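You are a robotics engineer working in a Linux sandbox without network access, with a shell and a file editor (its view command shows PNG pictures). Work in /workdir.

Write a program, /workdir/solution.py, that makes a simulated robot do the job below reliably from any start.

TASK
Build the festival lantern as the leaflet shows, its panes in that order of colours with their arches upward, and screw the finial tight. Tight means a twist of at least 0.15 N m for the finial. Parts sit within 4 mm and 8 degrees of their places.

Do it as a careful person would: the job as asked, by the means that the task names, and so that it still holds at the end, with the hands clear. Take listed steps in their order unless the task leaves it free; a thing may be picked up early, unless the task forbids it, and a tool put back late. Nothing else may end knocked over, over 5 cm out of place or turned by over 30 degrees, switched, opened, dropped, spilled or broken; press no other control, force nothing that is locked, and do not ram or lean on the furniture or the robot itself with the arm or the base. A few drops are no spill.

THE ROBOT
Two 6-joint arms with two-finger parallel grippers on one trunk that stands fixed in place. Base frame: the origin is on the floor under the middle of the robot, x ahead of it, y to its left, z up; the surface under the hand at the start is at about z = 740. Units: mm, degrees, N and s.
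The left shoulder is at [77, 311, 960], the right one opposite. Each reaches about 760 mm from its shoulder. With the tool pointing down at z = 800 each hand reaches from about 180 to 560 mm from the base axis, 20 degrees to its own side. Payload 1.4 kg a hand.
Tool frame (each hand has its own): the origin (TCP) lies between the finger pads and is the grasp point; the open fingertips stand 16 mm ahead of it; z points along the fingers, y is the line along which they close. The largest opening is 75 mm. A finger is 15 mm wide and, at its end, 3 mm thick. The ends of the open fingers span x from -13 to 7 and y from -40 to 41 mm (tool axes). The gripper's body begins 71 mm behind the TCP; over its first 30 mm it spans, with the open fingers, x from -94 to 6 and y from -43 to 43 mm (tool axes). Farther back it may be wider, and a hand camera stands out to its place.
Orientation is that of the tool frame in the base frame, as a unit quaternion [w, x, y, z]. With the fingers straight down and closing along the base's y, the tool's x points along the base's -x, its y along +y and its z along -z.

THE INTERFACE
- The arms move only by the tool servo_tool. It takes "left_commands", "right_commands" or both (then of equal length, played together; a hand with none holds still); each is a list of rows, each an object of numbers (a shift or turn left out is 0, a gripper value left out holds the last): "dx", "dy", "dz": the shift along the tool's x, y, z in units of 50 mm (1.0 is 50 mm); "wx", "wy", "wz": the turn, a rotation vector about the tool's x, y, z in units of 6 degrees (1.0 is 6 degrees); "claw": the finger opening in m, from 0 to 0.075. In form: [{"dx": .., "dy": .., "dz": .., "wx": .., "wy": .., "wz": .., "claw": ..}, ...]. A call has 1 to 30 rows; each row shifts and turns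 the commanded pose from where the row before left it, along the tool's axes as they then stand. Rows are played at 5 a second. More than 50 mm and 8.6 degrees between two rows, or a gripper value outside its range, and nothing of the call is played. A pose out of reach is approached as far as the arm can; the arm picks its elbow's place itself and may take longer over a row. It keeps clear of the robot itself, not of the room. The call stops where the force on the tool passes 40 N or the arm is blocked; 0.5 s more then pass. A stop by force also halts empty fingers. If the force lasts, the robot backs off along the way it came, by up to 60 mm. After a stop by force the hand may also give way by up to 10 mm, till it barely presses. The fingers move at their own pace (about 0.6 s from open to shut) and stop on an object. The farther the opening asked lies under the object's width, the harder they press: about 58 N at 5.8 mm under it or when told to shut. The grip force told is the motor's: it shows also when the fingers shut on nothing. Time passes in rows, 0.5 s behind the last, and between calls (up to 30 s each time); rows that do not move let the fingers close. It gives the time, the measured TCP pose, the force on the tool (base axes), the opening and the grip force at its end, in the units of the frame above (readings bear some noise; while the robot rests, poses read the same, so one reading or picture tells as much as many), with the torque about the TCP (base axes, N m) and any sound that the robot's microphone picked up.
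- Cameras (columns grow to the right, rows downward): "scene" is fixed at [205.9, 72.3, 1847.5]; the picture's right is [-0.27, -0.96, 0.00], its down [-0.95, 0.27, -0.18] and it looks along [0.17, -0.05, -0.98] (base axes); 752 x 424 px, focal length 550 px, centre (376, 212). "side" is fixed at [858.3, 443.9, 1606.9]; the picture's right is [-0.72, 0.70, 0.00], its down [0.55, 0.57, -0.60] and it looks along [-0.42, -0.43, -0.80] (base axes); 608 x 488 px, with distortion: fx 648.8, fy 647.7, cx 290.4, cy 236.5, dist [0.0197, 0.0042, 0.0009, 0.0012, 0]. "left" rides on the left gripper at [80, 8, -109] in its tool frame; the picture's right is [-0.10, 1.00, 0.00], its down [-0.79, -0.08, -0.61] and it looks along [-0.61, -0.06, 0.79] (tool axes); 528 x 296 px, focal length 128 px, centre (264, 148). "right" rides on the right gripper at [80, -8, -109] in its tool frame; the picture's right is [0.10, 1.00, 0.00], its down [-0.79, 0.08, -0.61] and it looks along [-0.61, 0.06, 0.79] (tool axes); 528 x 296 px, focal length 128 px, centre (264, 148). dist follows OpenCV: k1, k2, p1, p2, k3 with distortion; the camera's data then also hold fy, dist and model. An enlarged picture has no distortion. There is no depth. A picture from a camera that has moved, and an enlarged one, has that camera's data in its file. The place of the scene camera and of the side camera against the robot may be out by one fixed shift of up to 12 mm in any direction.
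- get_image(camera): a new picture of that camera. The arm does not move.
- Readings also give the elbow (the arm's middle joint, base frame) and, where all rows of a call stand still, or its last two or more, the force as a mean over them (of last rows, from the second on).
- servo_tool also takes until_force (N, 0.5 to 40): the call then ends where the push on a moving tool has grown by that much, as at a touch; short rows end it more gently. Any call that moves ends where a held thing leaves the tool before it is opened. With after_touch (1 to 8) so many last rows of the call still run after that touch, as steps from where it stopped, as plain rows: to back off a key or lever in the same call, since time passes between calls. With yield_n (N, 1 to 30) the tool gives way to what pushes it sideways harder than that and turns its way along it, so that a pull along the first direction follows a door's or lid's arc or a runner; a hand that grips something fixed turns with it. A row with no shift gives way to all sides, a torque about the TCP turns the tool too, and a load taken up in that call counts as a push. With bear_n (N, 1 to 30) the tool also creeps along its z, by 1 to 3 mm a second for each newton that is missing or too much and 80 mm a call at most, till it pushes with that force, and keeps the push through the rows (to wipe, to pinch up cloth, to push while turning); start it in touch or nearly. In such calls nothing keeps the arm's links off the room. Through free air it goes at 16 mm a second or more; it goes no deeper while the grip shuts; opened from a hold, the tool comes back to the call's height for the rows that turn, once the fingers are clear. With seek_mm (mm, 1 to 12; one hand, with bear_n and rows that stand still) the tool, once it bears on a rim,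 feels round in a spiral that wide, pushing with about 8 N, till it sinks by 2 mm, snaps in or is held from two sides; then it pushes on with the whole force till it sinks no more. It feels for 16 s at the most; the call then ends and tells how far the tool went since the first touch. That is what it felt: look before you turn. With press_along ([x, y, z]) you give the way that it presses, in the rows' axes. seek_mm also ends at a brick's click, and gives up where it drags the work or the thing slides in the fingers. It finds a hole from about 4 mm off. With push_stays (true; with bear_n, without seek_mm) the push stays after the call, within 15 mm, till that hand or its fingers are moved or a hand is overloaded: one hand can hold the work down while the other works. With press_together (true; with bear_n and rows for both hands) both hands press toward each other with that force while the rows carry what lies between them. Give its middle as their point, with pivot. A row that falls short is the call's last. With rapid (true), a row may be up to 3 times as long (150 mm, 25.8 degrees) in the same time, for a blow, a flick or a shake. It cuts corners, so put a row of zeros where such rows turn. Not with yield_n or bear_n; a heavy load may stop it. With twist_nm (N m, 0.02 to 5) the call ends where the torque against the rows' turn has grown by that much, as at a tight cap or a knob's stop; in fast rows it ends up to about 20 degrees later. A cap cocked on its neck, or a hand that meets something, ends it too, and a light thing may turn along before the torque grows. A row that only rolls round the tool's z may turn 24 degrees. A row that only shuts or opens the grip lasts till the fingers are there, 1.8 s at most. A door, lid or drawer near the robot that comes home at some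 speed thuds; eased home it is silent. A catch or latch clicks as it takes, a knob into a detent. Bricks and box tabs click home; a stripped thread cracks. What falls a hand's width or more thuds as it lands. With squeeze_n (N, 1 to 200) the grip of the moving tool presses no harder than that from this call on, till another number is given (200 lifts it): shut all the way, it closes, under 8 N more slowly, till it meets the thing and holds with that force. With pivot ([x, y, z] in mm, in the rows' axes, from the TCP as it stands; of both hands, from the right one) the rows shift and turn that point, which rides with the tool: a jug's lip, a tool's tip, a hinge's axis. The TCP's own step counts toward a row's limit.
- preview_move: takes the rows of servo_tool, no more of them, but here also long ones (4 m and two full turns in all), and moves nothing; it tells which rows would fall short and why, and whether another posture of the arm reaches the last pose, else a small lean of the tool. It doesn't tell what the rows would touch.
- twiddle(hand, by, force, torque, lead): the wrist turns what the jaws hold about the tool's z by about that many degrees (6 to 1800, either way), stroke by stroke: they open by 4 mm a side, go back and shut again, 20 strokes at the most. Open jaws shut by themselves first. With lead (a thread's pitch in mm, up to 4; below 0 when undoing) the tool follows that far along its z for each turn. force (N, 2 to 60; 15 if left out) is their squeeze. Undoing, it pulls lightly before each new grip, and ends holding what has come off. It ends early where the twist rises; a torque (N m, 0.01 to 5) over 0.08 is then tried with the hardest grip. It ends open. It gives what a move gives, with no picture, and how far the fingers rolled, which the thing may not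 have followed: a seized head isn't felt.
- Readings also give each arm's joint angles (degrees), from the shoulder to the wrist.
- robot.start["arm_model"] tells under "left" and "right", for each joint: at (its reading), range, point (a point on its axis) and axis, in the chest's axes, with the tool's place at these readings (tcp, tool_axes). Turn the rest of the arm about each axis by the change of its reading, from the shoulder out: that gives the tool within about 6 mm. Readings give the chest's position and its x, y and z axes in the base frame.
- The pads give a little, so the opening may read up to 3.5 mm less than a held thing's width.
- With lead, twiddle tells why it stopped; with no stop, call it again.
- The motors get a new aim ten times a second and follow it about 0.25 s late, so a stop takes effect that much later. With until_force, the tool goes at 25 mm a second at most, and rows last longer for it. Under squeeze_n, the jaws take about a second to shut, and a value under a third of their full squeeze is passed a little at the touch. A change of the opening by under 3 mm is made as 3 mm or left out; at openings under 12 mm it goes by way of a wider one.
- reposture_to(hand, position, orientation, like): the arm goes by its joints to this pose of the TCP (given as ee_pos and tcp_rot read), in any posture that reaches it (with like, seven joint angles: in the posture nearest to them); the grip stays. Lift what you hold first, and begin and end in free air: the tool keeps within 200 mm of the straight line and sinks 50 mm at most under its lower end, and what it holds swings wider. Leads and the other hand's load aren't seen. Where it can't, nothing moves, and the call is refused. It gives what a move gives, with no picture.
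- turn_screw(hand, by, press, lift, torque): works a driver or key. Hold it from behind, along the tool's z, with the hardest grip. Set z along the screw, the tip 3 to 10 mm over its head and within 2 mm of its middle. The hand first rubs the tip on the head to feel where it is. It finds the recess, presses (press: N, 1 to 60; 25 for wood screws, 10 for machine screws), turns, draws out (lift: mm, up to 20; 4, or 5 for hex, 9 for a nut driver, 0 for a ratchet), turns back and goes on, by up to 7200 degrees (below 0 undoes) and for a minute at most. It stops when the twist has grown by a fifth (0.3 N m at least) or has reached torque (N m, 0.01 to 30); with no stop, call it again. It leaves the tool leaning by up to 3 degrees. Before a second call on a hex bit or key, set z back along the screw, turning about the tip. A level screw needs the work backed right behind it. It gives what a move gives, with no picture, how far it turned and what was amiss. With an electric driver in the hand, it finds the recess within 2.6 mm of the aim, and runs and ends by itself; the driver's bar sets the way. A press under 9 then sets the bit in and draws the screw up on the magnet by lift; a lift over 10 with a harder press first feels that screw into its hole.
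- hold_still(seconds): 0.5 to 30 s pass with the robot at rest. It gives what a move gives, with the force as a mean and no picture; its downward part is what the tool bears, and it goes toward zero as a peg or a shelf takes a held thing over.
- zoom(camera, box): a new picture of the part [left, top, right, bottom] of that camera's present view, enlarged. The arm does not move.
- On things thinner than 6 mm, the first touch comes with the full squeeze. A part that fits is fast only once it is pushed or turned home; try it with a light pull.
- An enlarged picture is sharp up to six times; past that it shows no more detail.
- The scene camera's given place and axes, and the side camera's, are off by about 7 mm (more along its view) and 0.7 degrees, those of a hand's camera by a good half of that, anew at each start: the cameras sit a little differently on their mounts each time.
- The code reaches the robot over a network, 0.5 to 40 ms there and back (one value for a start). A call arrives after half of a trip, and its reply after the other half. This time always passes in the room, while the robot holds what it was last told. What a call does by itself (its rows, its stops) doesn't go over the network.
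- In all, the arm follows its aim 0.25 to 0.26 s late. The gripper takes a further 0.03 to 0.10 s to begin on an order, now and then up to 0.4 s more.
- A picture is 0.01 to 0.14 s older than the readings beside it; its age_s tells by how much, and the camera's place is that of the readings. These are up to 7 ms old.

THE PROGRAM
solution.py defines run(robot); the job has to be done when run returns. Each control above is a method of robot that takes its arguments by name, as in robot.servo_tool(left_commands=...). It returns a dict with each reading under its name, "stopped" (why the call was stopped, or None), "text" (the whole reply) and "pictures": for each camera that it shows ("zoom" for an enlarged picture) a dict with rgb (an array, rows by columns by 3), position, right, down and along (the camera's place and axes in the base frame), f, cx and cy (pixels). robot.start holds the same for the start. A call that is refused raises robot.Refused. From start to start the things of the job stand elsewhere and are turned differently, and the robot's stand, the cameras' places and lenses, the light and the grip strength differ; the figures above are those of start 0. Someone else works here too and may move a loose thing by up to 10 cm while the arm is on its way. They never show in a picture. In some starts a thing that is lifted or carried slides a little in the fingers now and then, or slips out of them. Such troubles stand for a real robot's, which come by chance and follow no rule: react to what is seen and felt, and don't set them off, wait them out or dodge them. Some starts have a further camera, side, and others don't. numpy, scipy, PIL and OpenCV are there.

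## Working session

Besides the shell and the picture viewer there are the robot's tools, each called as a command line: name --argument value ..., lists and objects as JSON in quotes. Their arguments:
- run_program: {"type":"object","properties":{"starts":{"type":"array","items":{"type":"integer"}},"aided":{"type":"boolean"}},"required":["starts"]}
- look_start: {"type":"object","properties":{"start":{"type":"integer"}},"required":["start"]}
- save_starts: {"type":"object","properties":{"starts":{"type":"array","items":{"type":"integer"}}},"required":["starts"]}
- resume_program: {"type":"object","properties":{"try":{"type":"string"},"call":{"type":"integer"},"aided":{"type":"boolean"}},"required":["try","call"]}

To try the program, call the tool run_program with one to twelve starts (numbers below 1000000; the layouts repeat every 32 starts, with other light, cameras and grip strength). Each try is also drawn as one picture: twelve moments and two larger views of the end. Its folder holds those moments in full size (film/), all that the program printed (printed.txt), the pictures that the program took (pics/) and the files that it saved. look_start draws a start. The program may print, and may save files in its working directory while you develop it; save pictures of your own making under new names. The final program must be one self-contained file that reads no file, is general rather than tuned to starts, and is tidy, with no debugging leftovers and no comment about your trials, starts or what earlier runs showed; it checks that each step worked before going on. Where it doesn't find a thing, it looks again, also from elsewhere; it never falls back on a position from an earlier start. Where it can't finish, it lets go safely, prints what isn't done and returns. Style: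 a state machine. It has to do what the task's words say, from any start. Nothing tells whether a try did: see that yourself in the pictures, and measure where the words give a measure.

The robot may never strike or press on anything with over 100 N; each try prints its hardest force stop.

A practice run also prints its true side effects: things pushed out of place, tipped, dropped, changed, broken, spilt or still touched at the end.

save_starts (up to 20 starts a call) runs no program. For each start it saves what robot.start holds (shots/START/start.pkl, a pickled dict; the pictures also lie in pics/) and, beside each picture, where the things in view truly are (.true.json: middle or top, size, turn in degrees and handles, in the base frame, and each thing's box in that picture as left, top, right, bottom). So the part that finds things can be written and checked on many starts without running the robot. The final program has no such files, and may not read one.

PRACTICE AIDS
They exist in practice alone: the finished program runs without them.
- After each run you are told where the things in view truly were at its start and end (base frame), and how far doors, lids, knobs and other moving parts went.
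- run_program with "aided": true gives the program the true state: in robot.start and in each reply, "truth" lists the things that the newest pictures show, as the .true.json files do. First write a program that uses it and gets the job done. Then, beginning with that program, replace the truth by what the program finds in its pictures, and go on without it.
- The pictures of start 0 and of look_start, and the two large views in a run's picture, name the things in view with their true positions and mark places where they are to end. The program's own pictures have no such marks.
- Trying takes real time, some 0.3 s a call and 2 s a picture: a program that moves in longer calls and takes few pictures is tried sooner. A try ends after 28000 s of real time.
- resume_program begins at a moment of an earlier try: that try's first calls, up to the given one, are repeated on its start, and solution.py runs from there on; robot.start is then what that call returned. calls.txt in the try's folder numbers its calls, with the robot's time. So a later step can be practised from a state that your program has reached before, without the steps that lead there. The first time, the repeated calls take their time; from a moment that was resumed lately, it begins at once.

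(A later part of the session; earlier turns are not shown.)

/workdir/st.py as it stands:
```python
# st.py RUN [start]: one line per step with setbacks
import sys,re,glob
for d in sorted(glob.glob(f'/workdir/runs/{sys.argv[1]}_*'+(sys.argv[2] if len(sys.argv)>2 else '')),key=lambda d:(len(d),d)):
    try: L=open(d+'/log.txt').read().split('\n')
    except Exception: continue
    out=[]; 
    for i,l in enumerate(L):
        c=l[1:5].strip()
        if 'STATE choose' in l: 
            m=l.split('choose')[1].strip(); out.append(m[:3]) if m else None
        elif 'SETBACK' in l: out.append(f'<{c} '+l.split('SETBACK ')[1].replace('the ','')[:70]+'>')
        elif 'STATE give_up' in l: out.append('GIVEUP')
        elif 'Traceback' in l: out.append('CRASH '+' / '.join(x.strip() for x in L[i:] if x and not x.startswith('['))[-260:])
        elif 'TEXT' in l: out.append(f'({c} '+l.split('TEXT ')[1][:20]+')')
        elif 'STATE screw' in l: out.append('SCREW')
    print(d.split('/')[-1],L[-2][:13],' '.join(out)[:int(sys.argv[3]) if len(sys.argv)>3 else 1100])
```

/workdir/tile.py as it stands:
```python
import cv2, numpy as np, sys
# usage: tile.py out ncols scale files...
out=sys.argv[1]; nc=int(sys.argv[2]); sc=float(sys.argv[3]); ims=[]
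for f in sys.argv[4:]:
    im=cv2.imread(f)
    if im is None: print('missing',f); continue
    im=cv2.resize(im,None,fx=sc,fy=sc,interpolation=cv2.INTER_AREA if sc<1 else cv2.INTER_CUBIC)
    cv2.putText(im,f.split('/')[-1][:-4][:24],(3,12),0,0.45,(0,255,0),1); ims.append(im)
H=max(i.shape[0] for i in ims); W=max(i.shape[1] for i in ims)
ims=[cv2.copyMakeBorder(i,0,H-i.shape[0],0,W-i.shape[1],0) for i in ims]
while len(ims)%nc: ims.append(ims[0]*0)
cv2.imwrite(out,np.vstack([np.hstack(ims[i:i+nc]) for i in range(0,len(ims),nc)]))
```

run_program --starts '[1,6,9]' --aided true

```text
start 1: the program ran to its end; ended at 506 s after 578 calls; force stops 0; side effects: lantern pane3 is still touched; picture: runs/019_start1/film.png
truly, at the start (base frame, mm): lantern pillar middle [365.0, 165.0, 802.0], turned -90.0 degrees; lantern pane middle [365.0, 292.0, 792.0], turned -90.0 degrees; lantern pillar middle [440.0, 165.0, 802.0], turned -90.0 degrees; lantern pane middle [440.0, 372.0, 792.0], turned -90.0 degrees; lantern pillar middle [515.0, 165.0, 802.0], turned -90.0 degrees; lantern pane middle [440.0, 292.0, 792.0], turned -90.0 degrees; lantern pillar middle [365.0, 220.0, 802.0], turned -90.0 degrees; lantern pane middle [515.0, 372.0, 792.0], turned -90.0 degrees; lantern pillar middle [440.0, 220.0, 802.0], turned -90.0 degrees; lantern pane middle [515.0, 292.0, 792.0], turned -90.0 degrees; lantern pillar middle [515.0, 220.0, 802.0], turned -90.0 degrees; lantern pane middle [365.0, 372.0, 792.0], turned -90.0 degrees; candle holder middle [267.0, -12.0, 757.0], turned 91.0 degrees; battery candle middle [245.0, -304.0, 770.0], turned -90.0 degrees; roof ring middle [519.0, -204.0, 755.0], turned 5.0 degrees; lantern dome middle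 [474.0, -363.0, 794.0], turned -86.0 degrees
truly, at the end (base frame, mm): lantern pillar middle [523.0, -13.0, 818.0], turned -120.0 degrees; lantern pane middle [365.0, 292.0, 792.0], turned -90.0 degrees; lantern pillar middle [523.0, 53.0, 818.0], turned -118.0 degrees; lantern pane middle [440.0, 372.0, 792.0], turned -90.0 degrees; lantern pillar middle [465.0, 86.0, 818.0], turned -119.0 degrees; lantern pane middle [440.0, 292.0, 792.0], turned -90.0 degrees; lantern pillar middle [465.0, -46.0, 818.0], turned -122.0 degrees; lantern pane middle [494.0, -29.0, 816.0], turned -150.0 degrees; lantern pillar middle [408.0, -13.0, 818.0], turned -120.0 degrees; lantern pane middle [515.0, 292.0, 792.0], turned -90.0 degrees; lantern pillar middle [408.0, 53.0, 818.0], turned -120.0 degrees; lantern pane middle [365.0, 372.0, 792.0], turned -90.0 degrees; candle holder middle [465.0, 20.0, 773.0], turned 141.0 degrees; battery candle middle [465.0, 21.0, 799.0], turned -162.0 degrees; roof ring middle [519.0, -204.0, 755.0], turned 5.0 degrees; lantern dome middle [474.0, -363.0, 794.0], turned -86.0 degrees
Not done: pink, green, blue, blue, green, pink, ring, dome, bead, finial

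start 6: the program ran to its end; ended at 608 s after 716 calls; force stops 0; side effects: lantern pane1 is still touched; picture: runs/019_start6/film.png
truly, at the start (base frame, mm): lantern pillar middle [415.0, 165.0, 802.0], turned -90.0 degrees; lantern pane middle [415.0, 292.0, 792.0], turned -90.0 degrees; lantern pillar middle [490.0, 165.0, 802.0], turned -90.0 degrees; lantern pane middle [490.0, 372.0, 792.0], turned -90.0 degrees; lantern pillar middle [565.0, 165.0, 802.0], turned -90.0 degrees; lantern pane middle [490.0, 292.0, 792.0], turned -90.0 degrees; lantern pillar middle [415.0, 220.0, 802.0], turned -90.0 degrees; lantern pane middle [565.0, 372.0, 792.0], turned -90.0 degrees; lantern pillar middle [490.0, 220.0, 802.0], turned -90.0 degrees; lantern pane middle [565.0, 292.0, 792.0], turned -90.0 degrees; lantern pillar middle [565.0, 220.0, 802.0], turned -90.0 degrees; lantern pane middle [415.0, 372.0, 792.0], turned -90.0 degrees; candle holder middle [305.0, 78.0, 754.0], turned -59.0 degrees; battery candle middle [376.0, -472.0, 766.0], turned -148.0 degrees; roof ring middle [556.0, -171.0, 755.0], turned 170.0 degrees; lantern dome middle [593.0, -416.0, 791.0], turned -159.0 degrees
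truly, at the end (base frame, mm): lantern pillar middle [670.0, -65.0, 748.0], turned -14.0 degrees; lantern pane middle [415.0, 292.0, 792.0], turned -90.0 degrees; lantern pillar middle [643.0, 105.0, 747.0], turned 0.0 degrees; lantern pane middle [552.0, 13.0, 834.0], turned 91.0 degrees; lantern pillar middle [479.0, 22.0, 779.0], turned -22.0 degrees; lantern pane middle [490.0, 292.0, 792.0], turned -90.0 degrees; lantern pillar middle [515.0, 118.0, 757.0], turned -113.0 degrees; lantern pane middle [565.0, 372.0, 792.0], turned -90.0 degrees; lantern pillar middle [547.0, 176.0, 757.0], turned -43.0 degrees; lantern pane middle [565.0, 292.0, 792.0], turned -90.0 degrees; lantern pillar middle [458.0, 54.0, 818.0], turned 108.0 degrees; lantern pane middle [415.0, 372.0, 792.0], turned -90.0 degrees; candle holder middle [515.0, 21.0, 773.0], turned -99.0 degrees; battery candle middle [515.0, 20.0, 799.0], turned -90.0 degrees; roof ring middle [556.0, -171.0, 755.0], turned 169.0 degrees; lantern dome middle [593.0, -416.0, 791.0], turned -159.0 degrees
Not done: green, pink, blue, blue, pink, green, ring, dome, bead, finial

start 9: the program ran to its end; ended at 150 s after 120 calls; force stops 0; side effects: none; picture: runs/019_start9/film.png
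truly, at the start (base frame, mm): lantern pillar middle [315.0, 115.0, 802.0], turned -90.0 degrees; lantern pane middle [315.0, 242.0, 792.0], turned -90.0 degrees; lantern pillar middle [390.0, 115.0, 802.0], turned -90.0 degrees; lantern pane middle [390.0, 322.0, 792.0], turned -90.0 degrees; lantern pillar middle [465.0, 115.0, 802.0], turned -90.0 degrees; lantern pane middle [390.0, 242.0, 792.0], turned -90.0 degrees; lantern pillar middle [315.0, 170.0, 802.0], turned -90.0 degrees; lantern pane middle [465.0, 322.0, 792.0], turned -90.0 degrees; lantern pillar middle [390.0, 170.0, 802.0], turned -90.0 degrees; lantern pane middle [465.0, 242.0, 792.0], turned -90.0 degrees; lantern pillar middle [465.0, 170.0, 802.0], turned -90.0 degrees; lantern pane middle [315.0, 322.0, 792.0], turned -90.0 degrees; candle holder middle [241.0, -38.0, 757.0], turned 87.0 degrees; battery candle middle [200.0, -336.0, 771.0], turned 48.0 degrees; roof ring middle [357.0, -230.0, 755.0], turned 98.0 degrees; lantern dome middle [422.0, -401.0, 794.0], turned 175.0 degrees
truly, at the end (base frame, mm): lantern pillar middle [315.0, 115.0, 802.0], turned -90.0 degrees; lantern pane middle [315.0, 242.0, 792.0], turned -90.0 degrees; lantern pillar middle [390.0, 115.0, 802.0], turned -90.0 degrees; lantern pane middle [390.0, 322.0, 792.0], turned -90.0 degrees; lantern pillar middle [465.0, 115.0, 802.0], turned -90.0 degrees; lantern pane middle [390.0, 242.0, 792.0], turned -90.0 degrees; lantern pillar middle [315.0, 170.0, 802.0], turned -90.0 degrees; lantern pane middle [465.0, 322.0, 792.0], turned -90.0 degrees; lantern pillar middle [390.0, 170.0, 802.0], turned -90.0 degrees; lantern pane middle [465.0, 242.0, 792.0], turned -90.0 degrees; lantern pillar middle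 [465.0, 170.0, 802.0], turned -90.0 degrees; lantern pane middle [315.0, 322.0, 792.0], turned -90.0 degrees; candle holder middle [241.0, -38.0, 757.0], turned 87.0 degrees; battery candle middle [200.0, -336.0, 771.0], turned 48.0 degrees; roof ring middle [357.0, -230.0, 755.0], turned 98.0 degrees; lantern dome middle [422.0, -401.0, 794.0], turned 175.0 degrees
Not done: holder, candle, pillar, pillar, pillar, pillar, pillar, pillar, pink, green, blue, blue, green, pink, ring, dome, bead, finial
```

```bash
cd /workdir; python3 st.py 019 '' 700; grep -n -B6 -m1 SETBACK runs/019_start9/log.txt | cut -c1-200;  grep -n -B32 -m1 "SETBACK.*pink" runs/019_start1/log.txt | grep -v " obs" | cut -c1-200
```

```text
019_start1 [ 578  505.5] hol can pil pil pil pil pil pil <438 fetch pink is not to be seen in hand> <449 fit pink is not to be seen in hand> <461 fit pink is not to be seen in hand> <476 fit pink is not to be seen in hand> <488 fit pink is not to be seen in hand> <500 fit pink is not to be seen in hand> <521 fit pink is not to be seen in hand> <539 fit pink is not to be seen in hand> <557 fit pink is not to be seen in hand> <578 fit pink is not to be seen in hand> GIVEUP
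019_start6 [ 716  607.5] hol can pil pil pil pil pil (443 heard: thud) <446 check pillar does not sit in its place> <465 fetch pillar is not where it was> pil <592 fit green is not to be seen in hand> <622 fit green is not to be seen in hand> <640 fit green is not to be seen in hand> <658 fit green is not to be seen in hand> <691 fit green has slid in fingers> <700 fit green is not to be seen in hand> <704 carry green is not to be seen in hand> <708 carry green is not to be seen in hand> <712 carry green is not to be seen in hand> <716 carry green has slid in fingers> GIVEUP
019_start9 [ 120  149.8] <24 fetch holder is not where it was> <36 fetch holder is not where it was> <48 fetch holder is not where it was> <60 fetch holder is not where it was> <72 fetch holder is not where it was> <84 fetch holder is not where it was> <96 fetch holder is not where it was> <103 fetch holder is not where it was> <108 fetch holder is not where it was> <120 fetch holder is not where it was> GIVEUP
15-[  19   26.4]  obs4 r tcp [ -35.44 -170.61  171.5 ] d [-0.79 -0.49 -0.4   0.1  -0.15  0.2 ] sup 886/0.90 0.4s
16-[  20   30.9]    play r n17 claw 64.0  tcp [-176.64  -11.29   94.89] err [-1.45  0.18  0.12] 0.46 F [ 0.9  0.6 -0.8] M [0.   0.01 0.  ] gap 64.0
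17-[  22   30.9]  obs5 r tcp [-178.21  -11.21   92.49] d [ 0.4   1.62  2.34 -0.11  0.36  0.06] sup 354/0.80 0.4s
18-[  22   30.9]       holder [-173.28   -8.26    0.96] ax[-5.92 -4.96] | est-true [-0.13 -0.95  0.88] tilt 0 moved [ 0.67 -0.09 -0.05  6.86 -5.2  -3.04] sup 29/0.44
19-[  24   30.9]  obs6 r tcp [-178.37  -11.13   92.15] d [-0.02  0.17  0.34  0.08  0.02  0.  ] sup 312/0.76 0.3s
20-[  24   30.9]       holder [-173.25   -9.92    3.13] ax[-7.44 -5.64] | est-true [-0.32 -2.71  3.02] tilt 0 moved [ 0.07 -0.59  0.07  0.63 -1.57 -0.06] sup 36/0.41
21:[  24   30.9] SETBACK fetch the holder is not where it was
450-[ 412  344.5]       pillar [-56.94  33.11  15.54] ax[0.09 0.23] | est-true [-0.85  0.32 -0.46] tilt 1 moved [-0.37 -0.08 -0.01 -0.08  0.32 -0.  ] sup 52/0.73
451-[ 412  344.5] STATE release pillar
453-[ 414  344.5]       pillar [-57.22  32.94  16.  ] ax[0.24 0.79] | est-true [-1.    0.66 -0.01] tilt 1 moved [ 0.02 -0.11  0.01 -0.41 -0.3  -0.  ] sup 71/0.70
454-[ 415  346.5]    play l n2 claw None  tcp [-59.5   32.98  94.39] err [-0.26  0.78  1.43] 0.39 F [-1.   0.7  3.7] M [0.06 0.01 0.  ] gap 14.0
456-[ 417  346.5]       pillar [-57.14  33.03  15.99] ax[0.09 0.64] | est-true [-1.05  0.62 -0.01] tilt 1 moved [-0.   -0.11  0.   -0.3  -0.32 -0.  ] sup 69/0.69
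457-[ 418  348.4]    play l n3 claw 30.4  tcp [-60.25  32.98  92.75] err [-0.84  0.39 -0.18] 0.22 F [0.  0.8 0. ] M [ 0.   -0.02 -0.01] gap 30.0
458-[ 419  349.9]    play l n5 claw None  tcp [-64.34  35.21 124.65] err [-0.51 -0.15 -2.11] 0.32 F [-0.7 -0.4 -0.6] M [-0.03  0.02  0.  ] gap 30.0
459-[ 419  349.9] STATE check pillar
461-[ 421  349.9]       pillar [-56.88  32.68  15.53] ax[-0.63  0.33] | est-true [-0.46 -0.01 -0.47] tilt 0 moved [ 0.43 -0.35 -0.45  0.03 -0.66  0.  ] sup 78/0.81
463-[ 423  349.9]       pillar [-57.32  32.91  15.95] ax[-0.16  0.05] | est-true [-0.47 -0.04 -0.05] tilt 0 moved [-0.14 -0.02 -0.03  0.04 -0.12  0.  ] sup 78/0.80
464-[ 423  349.9] STATE choose pillar
465-[ 423  349.9] STATE plan pink
466-[ 423  349.9]    take l at [ 50. 352.   0.] tilt45 w4 c3.8 q[  3.  49.  72.  62. 135.  95.] | put l at [ 29. -50.  16.] tilt45 w4 c7.0 q[ 47.  59.  49.  59. 133.  72.]
467-[ 423  349.9] STATE fetch pink
468-[ 424  358.3]    play l n29 claw 18.0  tcp [ 50.15 332.21 156.09] err [ 0.21 -1.   -1.38] 0.22 F [0.3 0.7 0. ] M [-0.01  0.01  0.03] gap 16.8
470-[ 426  358.3]       pink [ 50.01 352.02   0.  ] ax[-0.03  0.13] | est-true [-0.02  0.12  0.  ] tilt 0 moved [ 0.01  0.02  0.   -0.13 -0.03 -0.15] sup 32/0.80
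471-[ 427  360.5]    play l n6 claw None  tcp [ 49.3  332.65 116.79] err [-0.63 -0.52 -0.44] 0.36 F [ 0.6 -0.3 -0.6] M [0.01 0.04 0.02] gap 16.8
473-[ 429  360.5]       pink [ 50.02 352.01   0.01] ax[-0.02  0.18] | est-true [0.01 0.14 0.01] tilt 0 moved [ 0.02 -0.    0.   -0.04  0.01  0.01] sup 33/0.80
474-[ 430  362.5]    play l n6 claw None  tcp [ 50.77 344.41  86.91] err [ 0.45 -1.12 -0.73] 0.23 F [ 0.2 -0.3  0.2] M [-0.02 -0.01  0.01] gap 16.8
476-[ 432  362.5]       pink [ 50.08 352.     0.01] ax[-0.03  0.14] | est-true [0.06 0.1  0.01] tilt 0 moved [ 0.06 -0.02 -0.    0.03 -0.01  0.14] sup 23/0.67
477-[ 433  365.0]    play l n6 claw 0 {'squeeze_n': 30.0} tcp [ 50.97 344.39  86.11] err [ 0.66 -0.92 -1.42] 0.34 F [0.6 0.8 0.2] M [ 0.01  0.   -0.03] gap 3.2
478-[ 434  366.5]    play l n5 claw None  tcp [ 52.02 345.06 101.68] err [ 1.02 -0.68 -2.45] 0.30 F [ 0.3  0.7 -0.8] M [ 0.    0.   -0.01] gap 3.2
479-[ 435  368.0]    play l n5 claw None  tcp [ 52.01 344.74 118.26] err [ 1.   -0.81 -2.89] 0.47 F [ 0.5 -0.3  0.1] M [0.02 0.   0.01] gap 3.2
481-[ 437  368.0]       pink [ 51.82 353.8   31.23] ax[ 0.05 -0.41] | est-true [ 1.86  0.49 -0.77] tilt 0 moved [-0.48  0.74 -0.22  0.55  0.27 -0.04] sup 4/0.08
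482:[ 438  368.0] SETBACK fetch the pink is not to be seen in the hand
```

```bash
cd /workdir && n=$(grep -B3 -m1 "SETBACK.*pink" runs/019_start1/log.txt | grep -o "obs[0-9]*" | tr -d obs); echo $n; m=$(grep -B3 -m1 "SETBACK.*green" runs/019_start6/log.txt | grep -o "obs[0-9]*" | tr -d obs); echo $m; python3 tile.py v/a.png 1 1 runs/019_start1/o$((n-1)).jpg runs/019_start1/o$n.jpg runs/019_start6/o$m.jpg runs/019_start9/o006.jpg; grep -n -B60 -m1 "SETBACK.*green" runs/019_start6/log.txt | grep -v " obs" | cut -c1-180 | tail -42
```

```text
133
179
596-[ 541  435.5]    play l n3 claw None  tcp [-69.28  28.48  94.68] err [-0.5   1.73  4.41] 0.95 F [0.4 0.  3.3] M [0.   0.07 0.02] gap 13.9
598-[ 543  435.5]       pillar [-58.88  33.2   29.64] ax[-0.33  0.27] | est-true [-0.19 -0.55  1.64] tilt 2 moved [-0.59 -0.17 -0.17 -0.16  0.55 -0.  ] sup 66/0.67
599-[ 544  436.9]    play l n2 claw None  tcp [-68.89  29.1   97.36] err [-1.71  0.83 -1.06] 0.32 F [ 0.6  0.3 -0.6] M [ 0.01 -0.02 -0.02] gap 13.9
601-[ 546  436.9]       pillar [-58.42  34.74  30.45] ax[-0.28 -0.01] | est-true [-0.68 -0.27  2.45] tilt 2 moved [ 0.07  0.03  0.11  0.01 -0.07  0.  ] sup 63/0.65
602-[ 547  438.4]    play l n2 claw None  tcp [-68.27  27.57  96.77] err [-1.5  -0.   -1.01] 0.15 F [ 0.5  0.  -0.1] M [ 0.01  0.01 -0.04] gap 13.9
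604-[ 549  438.4]       pillar [-57.55  33.24  31.58] ax[-0.21  0.35] | est-true [-0.75 -0.44  2.58] tilt 2 moved [-0.25 -0.09 -0.22 -0.06  0.23 -0.  ] sup 64/0.65
605-[ 550  439.8]    play l n2 claw None  tcp [-67.8   28.53  97.14] err [-1.05  0.21 -1.01] 0.22 F [-0.2 -0.3 -0.3] M [0.01 0.   0.  ] gap 13.9
607-[ 552  439.8]       pillar [-57.15  34.15  31.19] ax[-0.15  0.25] | est-true [-0.29 -0.62  2.19] tilt 2 moved [-0.02  0.01  0.   -0.01  0.    0.  ] sup 64/0.65
608-[ 553  441.5]    play l n3 claw None  tcp [-68.33  28.52  90.85] err [-1.08  0.01  1.51] 0.21 F [-0.5  0.5  0.6] M [-0.01  0.01  0.01] gap 13.9
610-[ 555  441.5]       pillar [-57.08  34.75  25.44] ax[-0.4   0.18] | est-true [-0.45 -0.07  2.44] tilt 2 moved [ 0.09 -0.    0.    0.02 -0.08 -0.  ] sup 66/0.66
611-[ 556  443.3]    play l n4 claw None  tcp [-68.26  28.86  83.7 ] err [-0.57  0.96  3.97] 0.97 F [-2.3  1.4  3.1] M [ 0.04  0.05 -0.03] gap 13.9
613-[ 558  443.3]       pillar [-56.59  35.12  18.43] ax[-1.19 -0.51] | est-true [-0.69 -0.35  2.41] tilt 1 moved [ 0.03 -0.03  0.09 -0.03 -0.03  0.  ] sup 65/0.67
614-[ 558  443.3] STATE release pillar
616-[ 560  443.3]       pillar [-57.39  34.26  16.03] ax[-0.12  0.43] | est-true [-0.5  -0.35  0.03] tilt 1 moved [ 0.03 -0.06  0.   -0.21  0.41  0.  ] sup 44/0.64
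617-[ 561  445.7]    play l n3 claw 30.4  tcp [-69.05  27.69  83.33] err [-1.16  0.16  3.26] 0.54 F [ 0.7 -0.1  0.8] M [ 0.   -0.02  0.01] gap 30.9
618-[ 562  447.2]    play l n5 claw None  tcp [-81.11  20.87 113.37] err [-1.16  0.37 -0.64] 0.21 F [0.  0.3 0.1] M [-0.02  0.   -0.03] gap 30.9
619-[ 562  447.2] STATE check pillar
621-[ 564  447.2]       pillar [-58.65  33.2   15.41] ax[0.91 0.72] | est-true [-0.81 -0.13 -0.6 ] tilt 0 moved [-1.27 -0.71 -0.62 -0.58  1.06 -0.  ] sup 45/0.66
623-[ 566  447.2]       pillar [-57.39  34.2   16.03] ax[-0.05 -0.02] | est-true [-0.43  0.18  0.03] tilt 0 moved [-0.   -0.   -0.   -0.01 -0.01 -0.  ] sup 38/0.56
624-[ 566  447.2] STATE choose pillar
625-[ 566  447.2] STATE plan green
626-[ 566  447.2]    take l at [-25. 352.   0.] tilt45 w4 c3.6 q[  2.  41.  88.  55. 135.  93.] | put l at [57.  1. 16.] tilt45 w4 c7.5 q[ 19.  62.  46.  54.  48. -63.]
627-[ 566  447.2] STATE fetch green
628-[ 568  459.0]    play l n43 claw 18.0  tcp [-24.77 332.83 155.97] err [-0.04  0.41  0.25] 0.20 F [-0.8  0.1  0.1] M [ 0.05 -0.04  0.01] gap 18.3
630-[ 570  459.0]       green [-24.98 352.02   0.  ] ax[-0.07  0.13] | est-true [-0.03  0.11  0.  ] tilt 0 moved [ 0.02  0.02  0.   -0.13 -0.07 -0.25] sup 28/0.78
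631-[ 571  461.2]    play l n6 claw None  tcp [-26.58 332.58 116.05] err [-1.47  0.59  0.47] 0.34 F [0.  0.3 1.1] M [ 0.01 -0.01 -0.02] gap 18.3
633-[ 573  461.2]       green [-24.95 352.04   0.01] ax[-0.07  0.23] | est-true [0.   0.22 0.01] tilt 0 moved [ 0.04  0.03  0.   -0.1  -0.   -0.04] sup 34/0.81
634-[ 574  463.1]    play l n5 claw None  tcp [-24.36 345.34  87.51] err [-0.2   1.23  1.16] 0.29 F [-0.5  0.1  0.4] M [ 0.05 -0.03  0.01] gap 18.3
636-[ 576  463.1]       green [-24.86 352.03   0.  ] ax[-0.19  0.2 ] | est-true [-0.01  0.18  0.  ] tilt 0 moved [ 0.08 -0.01 -0.01  0.04 -0.12  0.29] sup 21/0.56
637-[ 577  465.9]    play l n6 claw 0 {'squeeze_n': 30.0} tcp [-24.91 343.42  86.55] err [-0.69  0.13  0.45] 0.11 F [ 0.4 -0.2  2.3] M [-0.03  0.   -0.01] gap 3.1
638-[ 578  467.4]    play l n5 claw None  tcp [-25.38 343.35 101.32] err [-1.23  0.85 -1.55] 0.20 F [-0.2 -0.1 -0.5] M [ 0.02 -0.01 -0.02] gap 3.1
639-[ 579  468.9]    play l n5 claw None  tcp [-25.26 342.73 118.58] err [-1.02  0.06 -1.42] 0.13 F [-0.2  0.3 -1. ] M [-0.02  0.   -0.01] gap 3.1
641-[ 581  468.9]       green [-25.49 352.23  31.61] ax[0.21 0.6 ] | est-true [-0.34  0.68  0.61] tilt 0 moved [ 0.25 -0.62 -0.13 -0.45 -0.15  0.04] sup 41/0.69
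642-[ 581  468.9] STATE carry green
643-[ 583  481.6]    play l n53 claw None  tcp [ 37.99  11.94 122.63] err [-1.1   2.24  1.81] 0.33 F [-0.3 -0.1  0. ] M [-0.01  0.   -0.01] gap 3.1
645-[ 585  481.6]       green [37.69  3.83 37.81] ax[-0.11 -0.06] | est-true [ 0.61 -1.21  0.81] tilt 1 moved [-0.1  -0.68  0.29 -0.5   0.11  0.28] sup 63/0.87
646-[ 585  481.6] STATE fit green
647-[ 586  483.2]    play l n3 claw None  tcp [ 38.96   9.53 120.5 ] err [-1.15  1.19 -0.16] 0.24 F [-0.1  0.2  0.3] M [ 0.04  0.01 -0.03] gap 3.1
649-[ 588  483.2]       green [39.19  1.65 34.88] ax[-0.29 -0.29] | est-true [-0.03 -0.57  0.88] tilt 2 moved [-0.19 -0.57  0.24 -0.42  0.15  0.24] sup 64/0.91
650-[ 589  485.5]    play l n6 claw None  tcp [ 56.25   8.83 117.51] err [-0.92  0.15  0.63] 0.38 F [-1.8  0.7 -0.9] M [0.   0.03 0.  ] gap 3.1
652-[ 591  485.5]       green [53.07  3.91 29.09] ax[ 0.2  -0.41] | est-true [ 0.22 -0.4   1.09] tilt 1 moved [0. 0. 0. 0. 0. 0.] sup 0/0.00
653:[ 592  485.5] SETBACK fit the green is not to be seen in the hand
```

View /workdir/v/a.png

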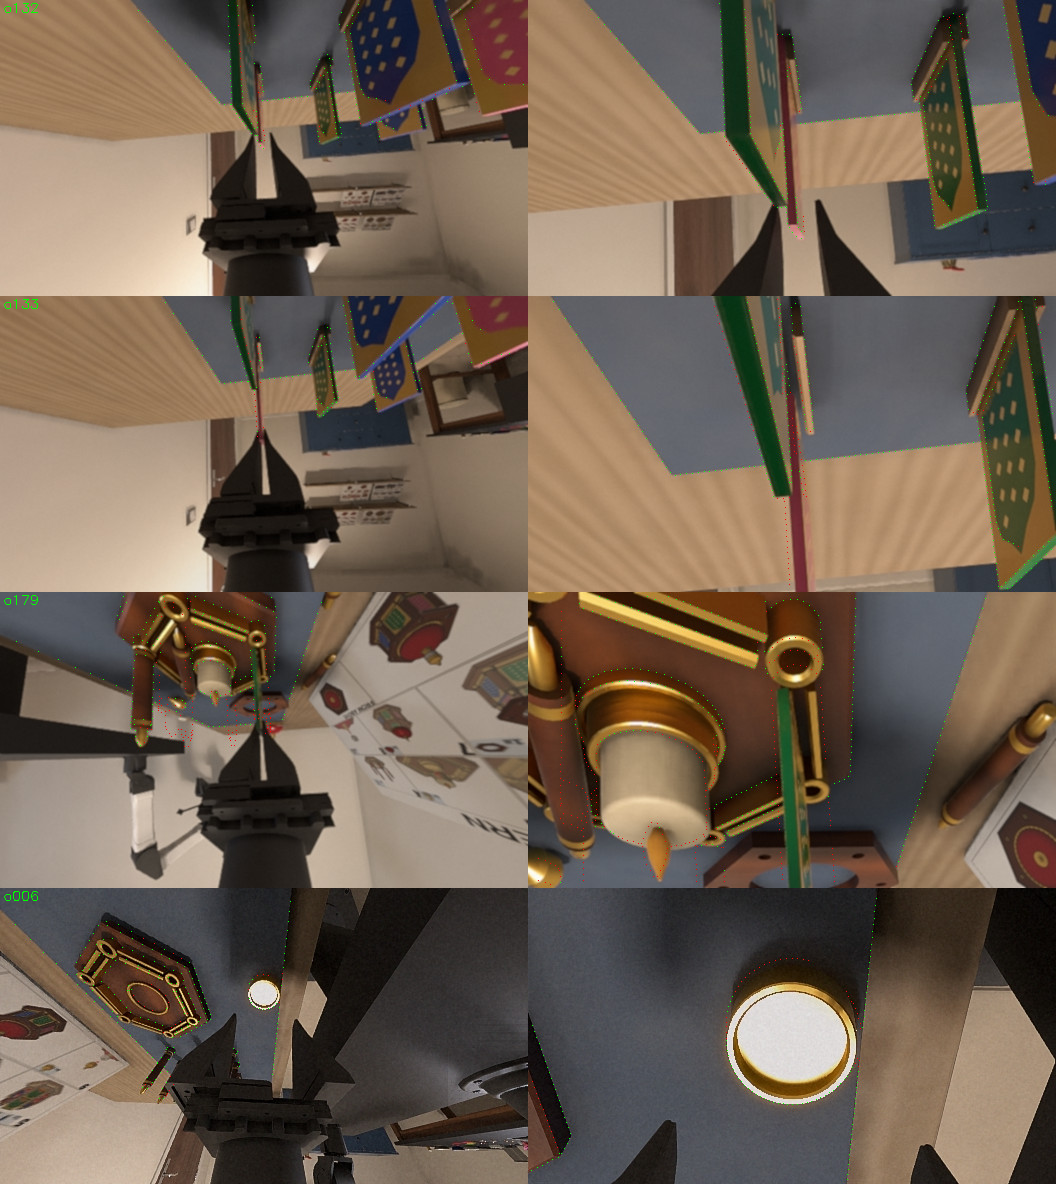

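```bash
cd /workdir && grep -n -B22 -A8 -m1 "heard" runs/019_start6/log.txt | cut -c1-190; n=$(grep -B3 -m1 "heard" runs/019_start6/log.txt | grep -o "obs[0-9]*" | tr -d obs); python3 tile.py v/a.png 1 1 runs/019_start6/o$((n-1)).jpg runs/019_start6/o$n.jpg runs/019_start6/o$((n+1)).jpg
```

```text
463-[ 425  343.3]  obs126 l tcp [ 47.3  199.81 110.38] d [ 0.86  0.08  0.55 -0.06  0.11  0.08] sup 656/0.86 0.4s
464-[ 425  343.3]       pillar [ 50.55 199.43  31.77] ax[-1.14  0.26] | est-true [-0.51 -0.33 -0.24] tilt 0 moved [ 1.36  0.    1.26  0.01 -1.1   0.  ] sup 92/0.90
465-[ 425  343.3] STATE carry pillar
466-[ 426  348.9]    play l n21 claw None  tcp [-58.39  34.62 125.95] err [0.25 0.6  0.02] 0.11 F [ 0.7 -0.2 -0.4] M [0.   0.01 0.  ] gap 13.9
467-[ 428  348.9]  obs127 l tcp [-58.38  34.64 127.06] d [-0.53  0.02 -0.98  0.06 -0.06  0.13] sup 974/0.84 0.5s
468-[ 428  348.9]       pillar [-56.76  33.69  48.46] ax[-0.13  0.1 ] | est-true [-0.88  0.79 -0.54] tilt 1 moved [ 0.19 -0.09  0.06 -0.09 -0.16 -0.  ] sup 82/0.85
469-[ 428  348.9] STATE fit pillar
470-[ 429  351.1]    play l n6 claw None  tcp [-60.3   34.82 109.86] err [-1.26  0.93  0.43] 0.18 F [ 0.4 -0.6  0.9] M [ 0.03 -0.01 -0.01] gap 13.9
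471-[ 431  351.1]  obs128 l tcp [-60.02  35.6  109.36] d [ 0.38  0.82  0.37 -0.06  0.08 -0.11] sup 878/0.84 0.6s
472-[ 431  351.1]       pillar [-58.84  34.93  30.93] ax[ 0.22 -0.12] | est-true [-0.64 -0.18 -0.07] tilt 1 moved [-0.27  0.01  0.18  0.02  0.23  0.  ] sup 68/0.73
473-[ 432  352.6]    play l n2 claw None  tcp [-58.71  34.3  109.32] err [-0.74  1.04 -0.18] 0.17 F [-0.4 -0.1 -1.4] M [-0.01  0.    0.01] gap 13.9
474-[ 434  352.6]  obs129 l tcp [-58.36  34.53 109.48] d [-0.24  0.37 -0.05  0.04 -0.02 -0.02] sup 898/0.84 0.6s
475-[ 434  352.6]       pillar [-57.11  33.68  31.08] ax[0.16 0.02] | est-true [-0.96  0.7   0.08] tilt 1 moved [-0.01 -0.11  0.03 -0.09  0.01  0.  ] sup 77/0.86
476-[ 435  354.3]    play l n3 claw None  tcp [-58.42  33.41 103.02] err [-0.59  0.33  0.75] 0.18 F [ 0.3  0.  -0.2] M [-0.03  0.03 -0.01] gap 13.9
477-[ 437  354.3]  obs130 l tcp [-58.02  33.86 103.25] d [-0.22  0.59 -0.14  0.03  0.01 -0.02] sup 866/0.84 0.5s
478-[ 437  354.3]       pillar [-56.73  32.91  24.82] ax[0.1  0.09] | est-true [-0.63 -0.   -0.18] tilt 1 moved [ 0.23  0.01 -0.03  0.02 -0.2   0.  ] sup 71/0.82
479-[ 438  356.2]    play l n4 claw None  tcp [-58.18  33.83  94.19] err [-0.28  0.63  1.74] 0.12 F [-1.3  0.5  5.7] M [ 0.07  0.07 -0.02] gap 13.9
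480-[ 440  356.2]  obs131 l tcp [-58.09  33.92  94.49] d [-0.17  0.12 -0.24  0.01 -0.01  0.  ] sup 839/0.85 0.5s
481-[ 440  356.2]       pillar [-57.21  33.2   16.11] ax[ 0.45 -0.1 ] | est-true [-0.79  0.1   0.11] tilt 1 moved [-0.48 -0.    0.05  0.    0.41  0.  ] sup 67/0.79
482-[ 440  356.2] STATE release pillar
483-[ 442  356.2]  obs132 l tcp [-58.15  33.88  94.61] d [-0.03 -0.06 -0.12 -0.02 -0.05 -0.02] sup 943/0.83 0.6s
484-[ 442  356.2]       pillar [-57.38  33.12  16.  ] ax[ 0.62 -0.1 ] | est-true [-0.8   0.03 -0.  ] tilt 1 moved [-0.02 -0.07 -0.01 -0.02  0.08  0.  ] sup 87/0.77
485:[ 443  358.6]    TEXT heard: thud
486-[ 443  358.6]    play l n3 claw 30.4  tcp [-58.36  34.27  94.21] err [-0.47  1.03  1.33] 0.27 F [ 0.1 -0.9  0.4] M [-0.01  0.01  0.01] gap 29.8
487-[ 444  360.1]    play l n5 claw None  tcp [-64.61  36.9  125.71] err [-0.22 -0.42 -1.57] 0.17 F [ 1.  -0.8 -0.4] M [-0.01  0.01 -0.01] gap 29.8
488-[ 444  360.1] STATE check pillar
489-[ 446  360.1]  obs133 l tcp [-65.02  36.39 124.72] d [ 0.56 -0.65  0.82 -0.06  0.14 -0.08] sup 584/0.54 0.6s
490-[ 446  360.1]       pillar [-55.98  33.93  15.56] ax[-0.95  0.02] | est-true [-20.86  31.94  38.55] tilt 100 moved [ 0.74  1.31 -0.45  0.43 -0.8  -0.  ] sup 7/0.06
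491-[ 446  360.1] SETBACK check the pillar does not sit in its place
492-[ 446  360.1] PRINT Setback: the pillar does not sit in its place
493-[ 446  360.1] STATE recover pillar
```

View /workdir/v/a.png

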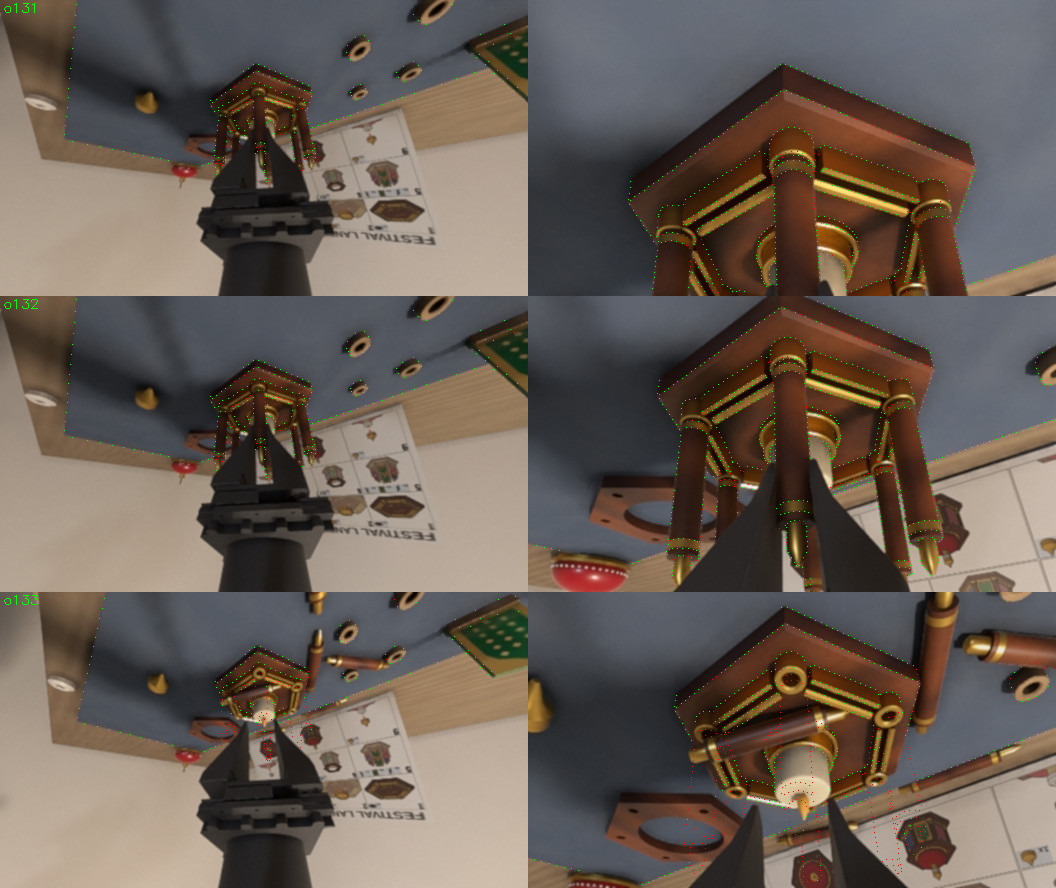

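```bash
cd /workdir; wc -l src/*
```

```text
   20 src/a_head.py
   95 src/b2_colours.py
  103 src/b_geom.py
  154 src/c_solids.py
  189 src/d_vision.py
   79 src/e_kit.py
   56 src/f_linkage.py
  209 src/g_find.py
  188 src/h_arm.py
   80 src/i_room.py
  252 src/j_plan.py
  408 src/k_job.py
 1833 total
```

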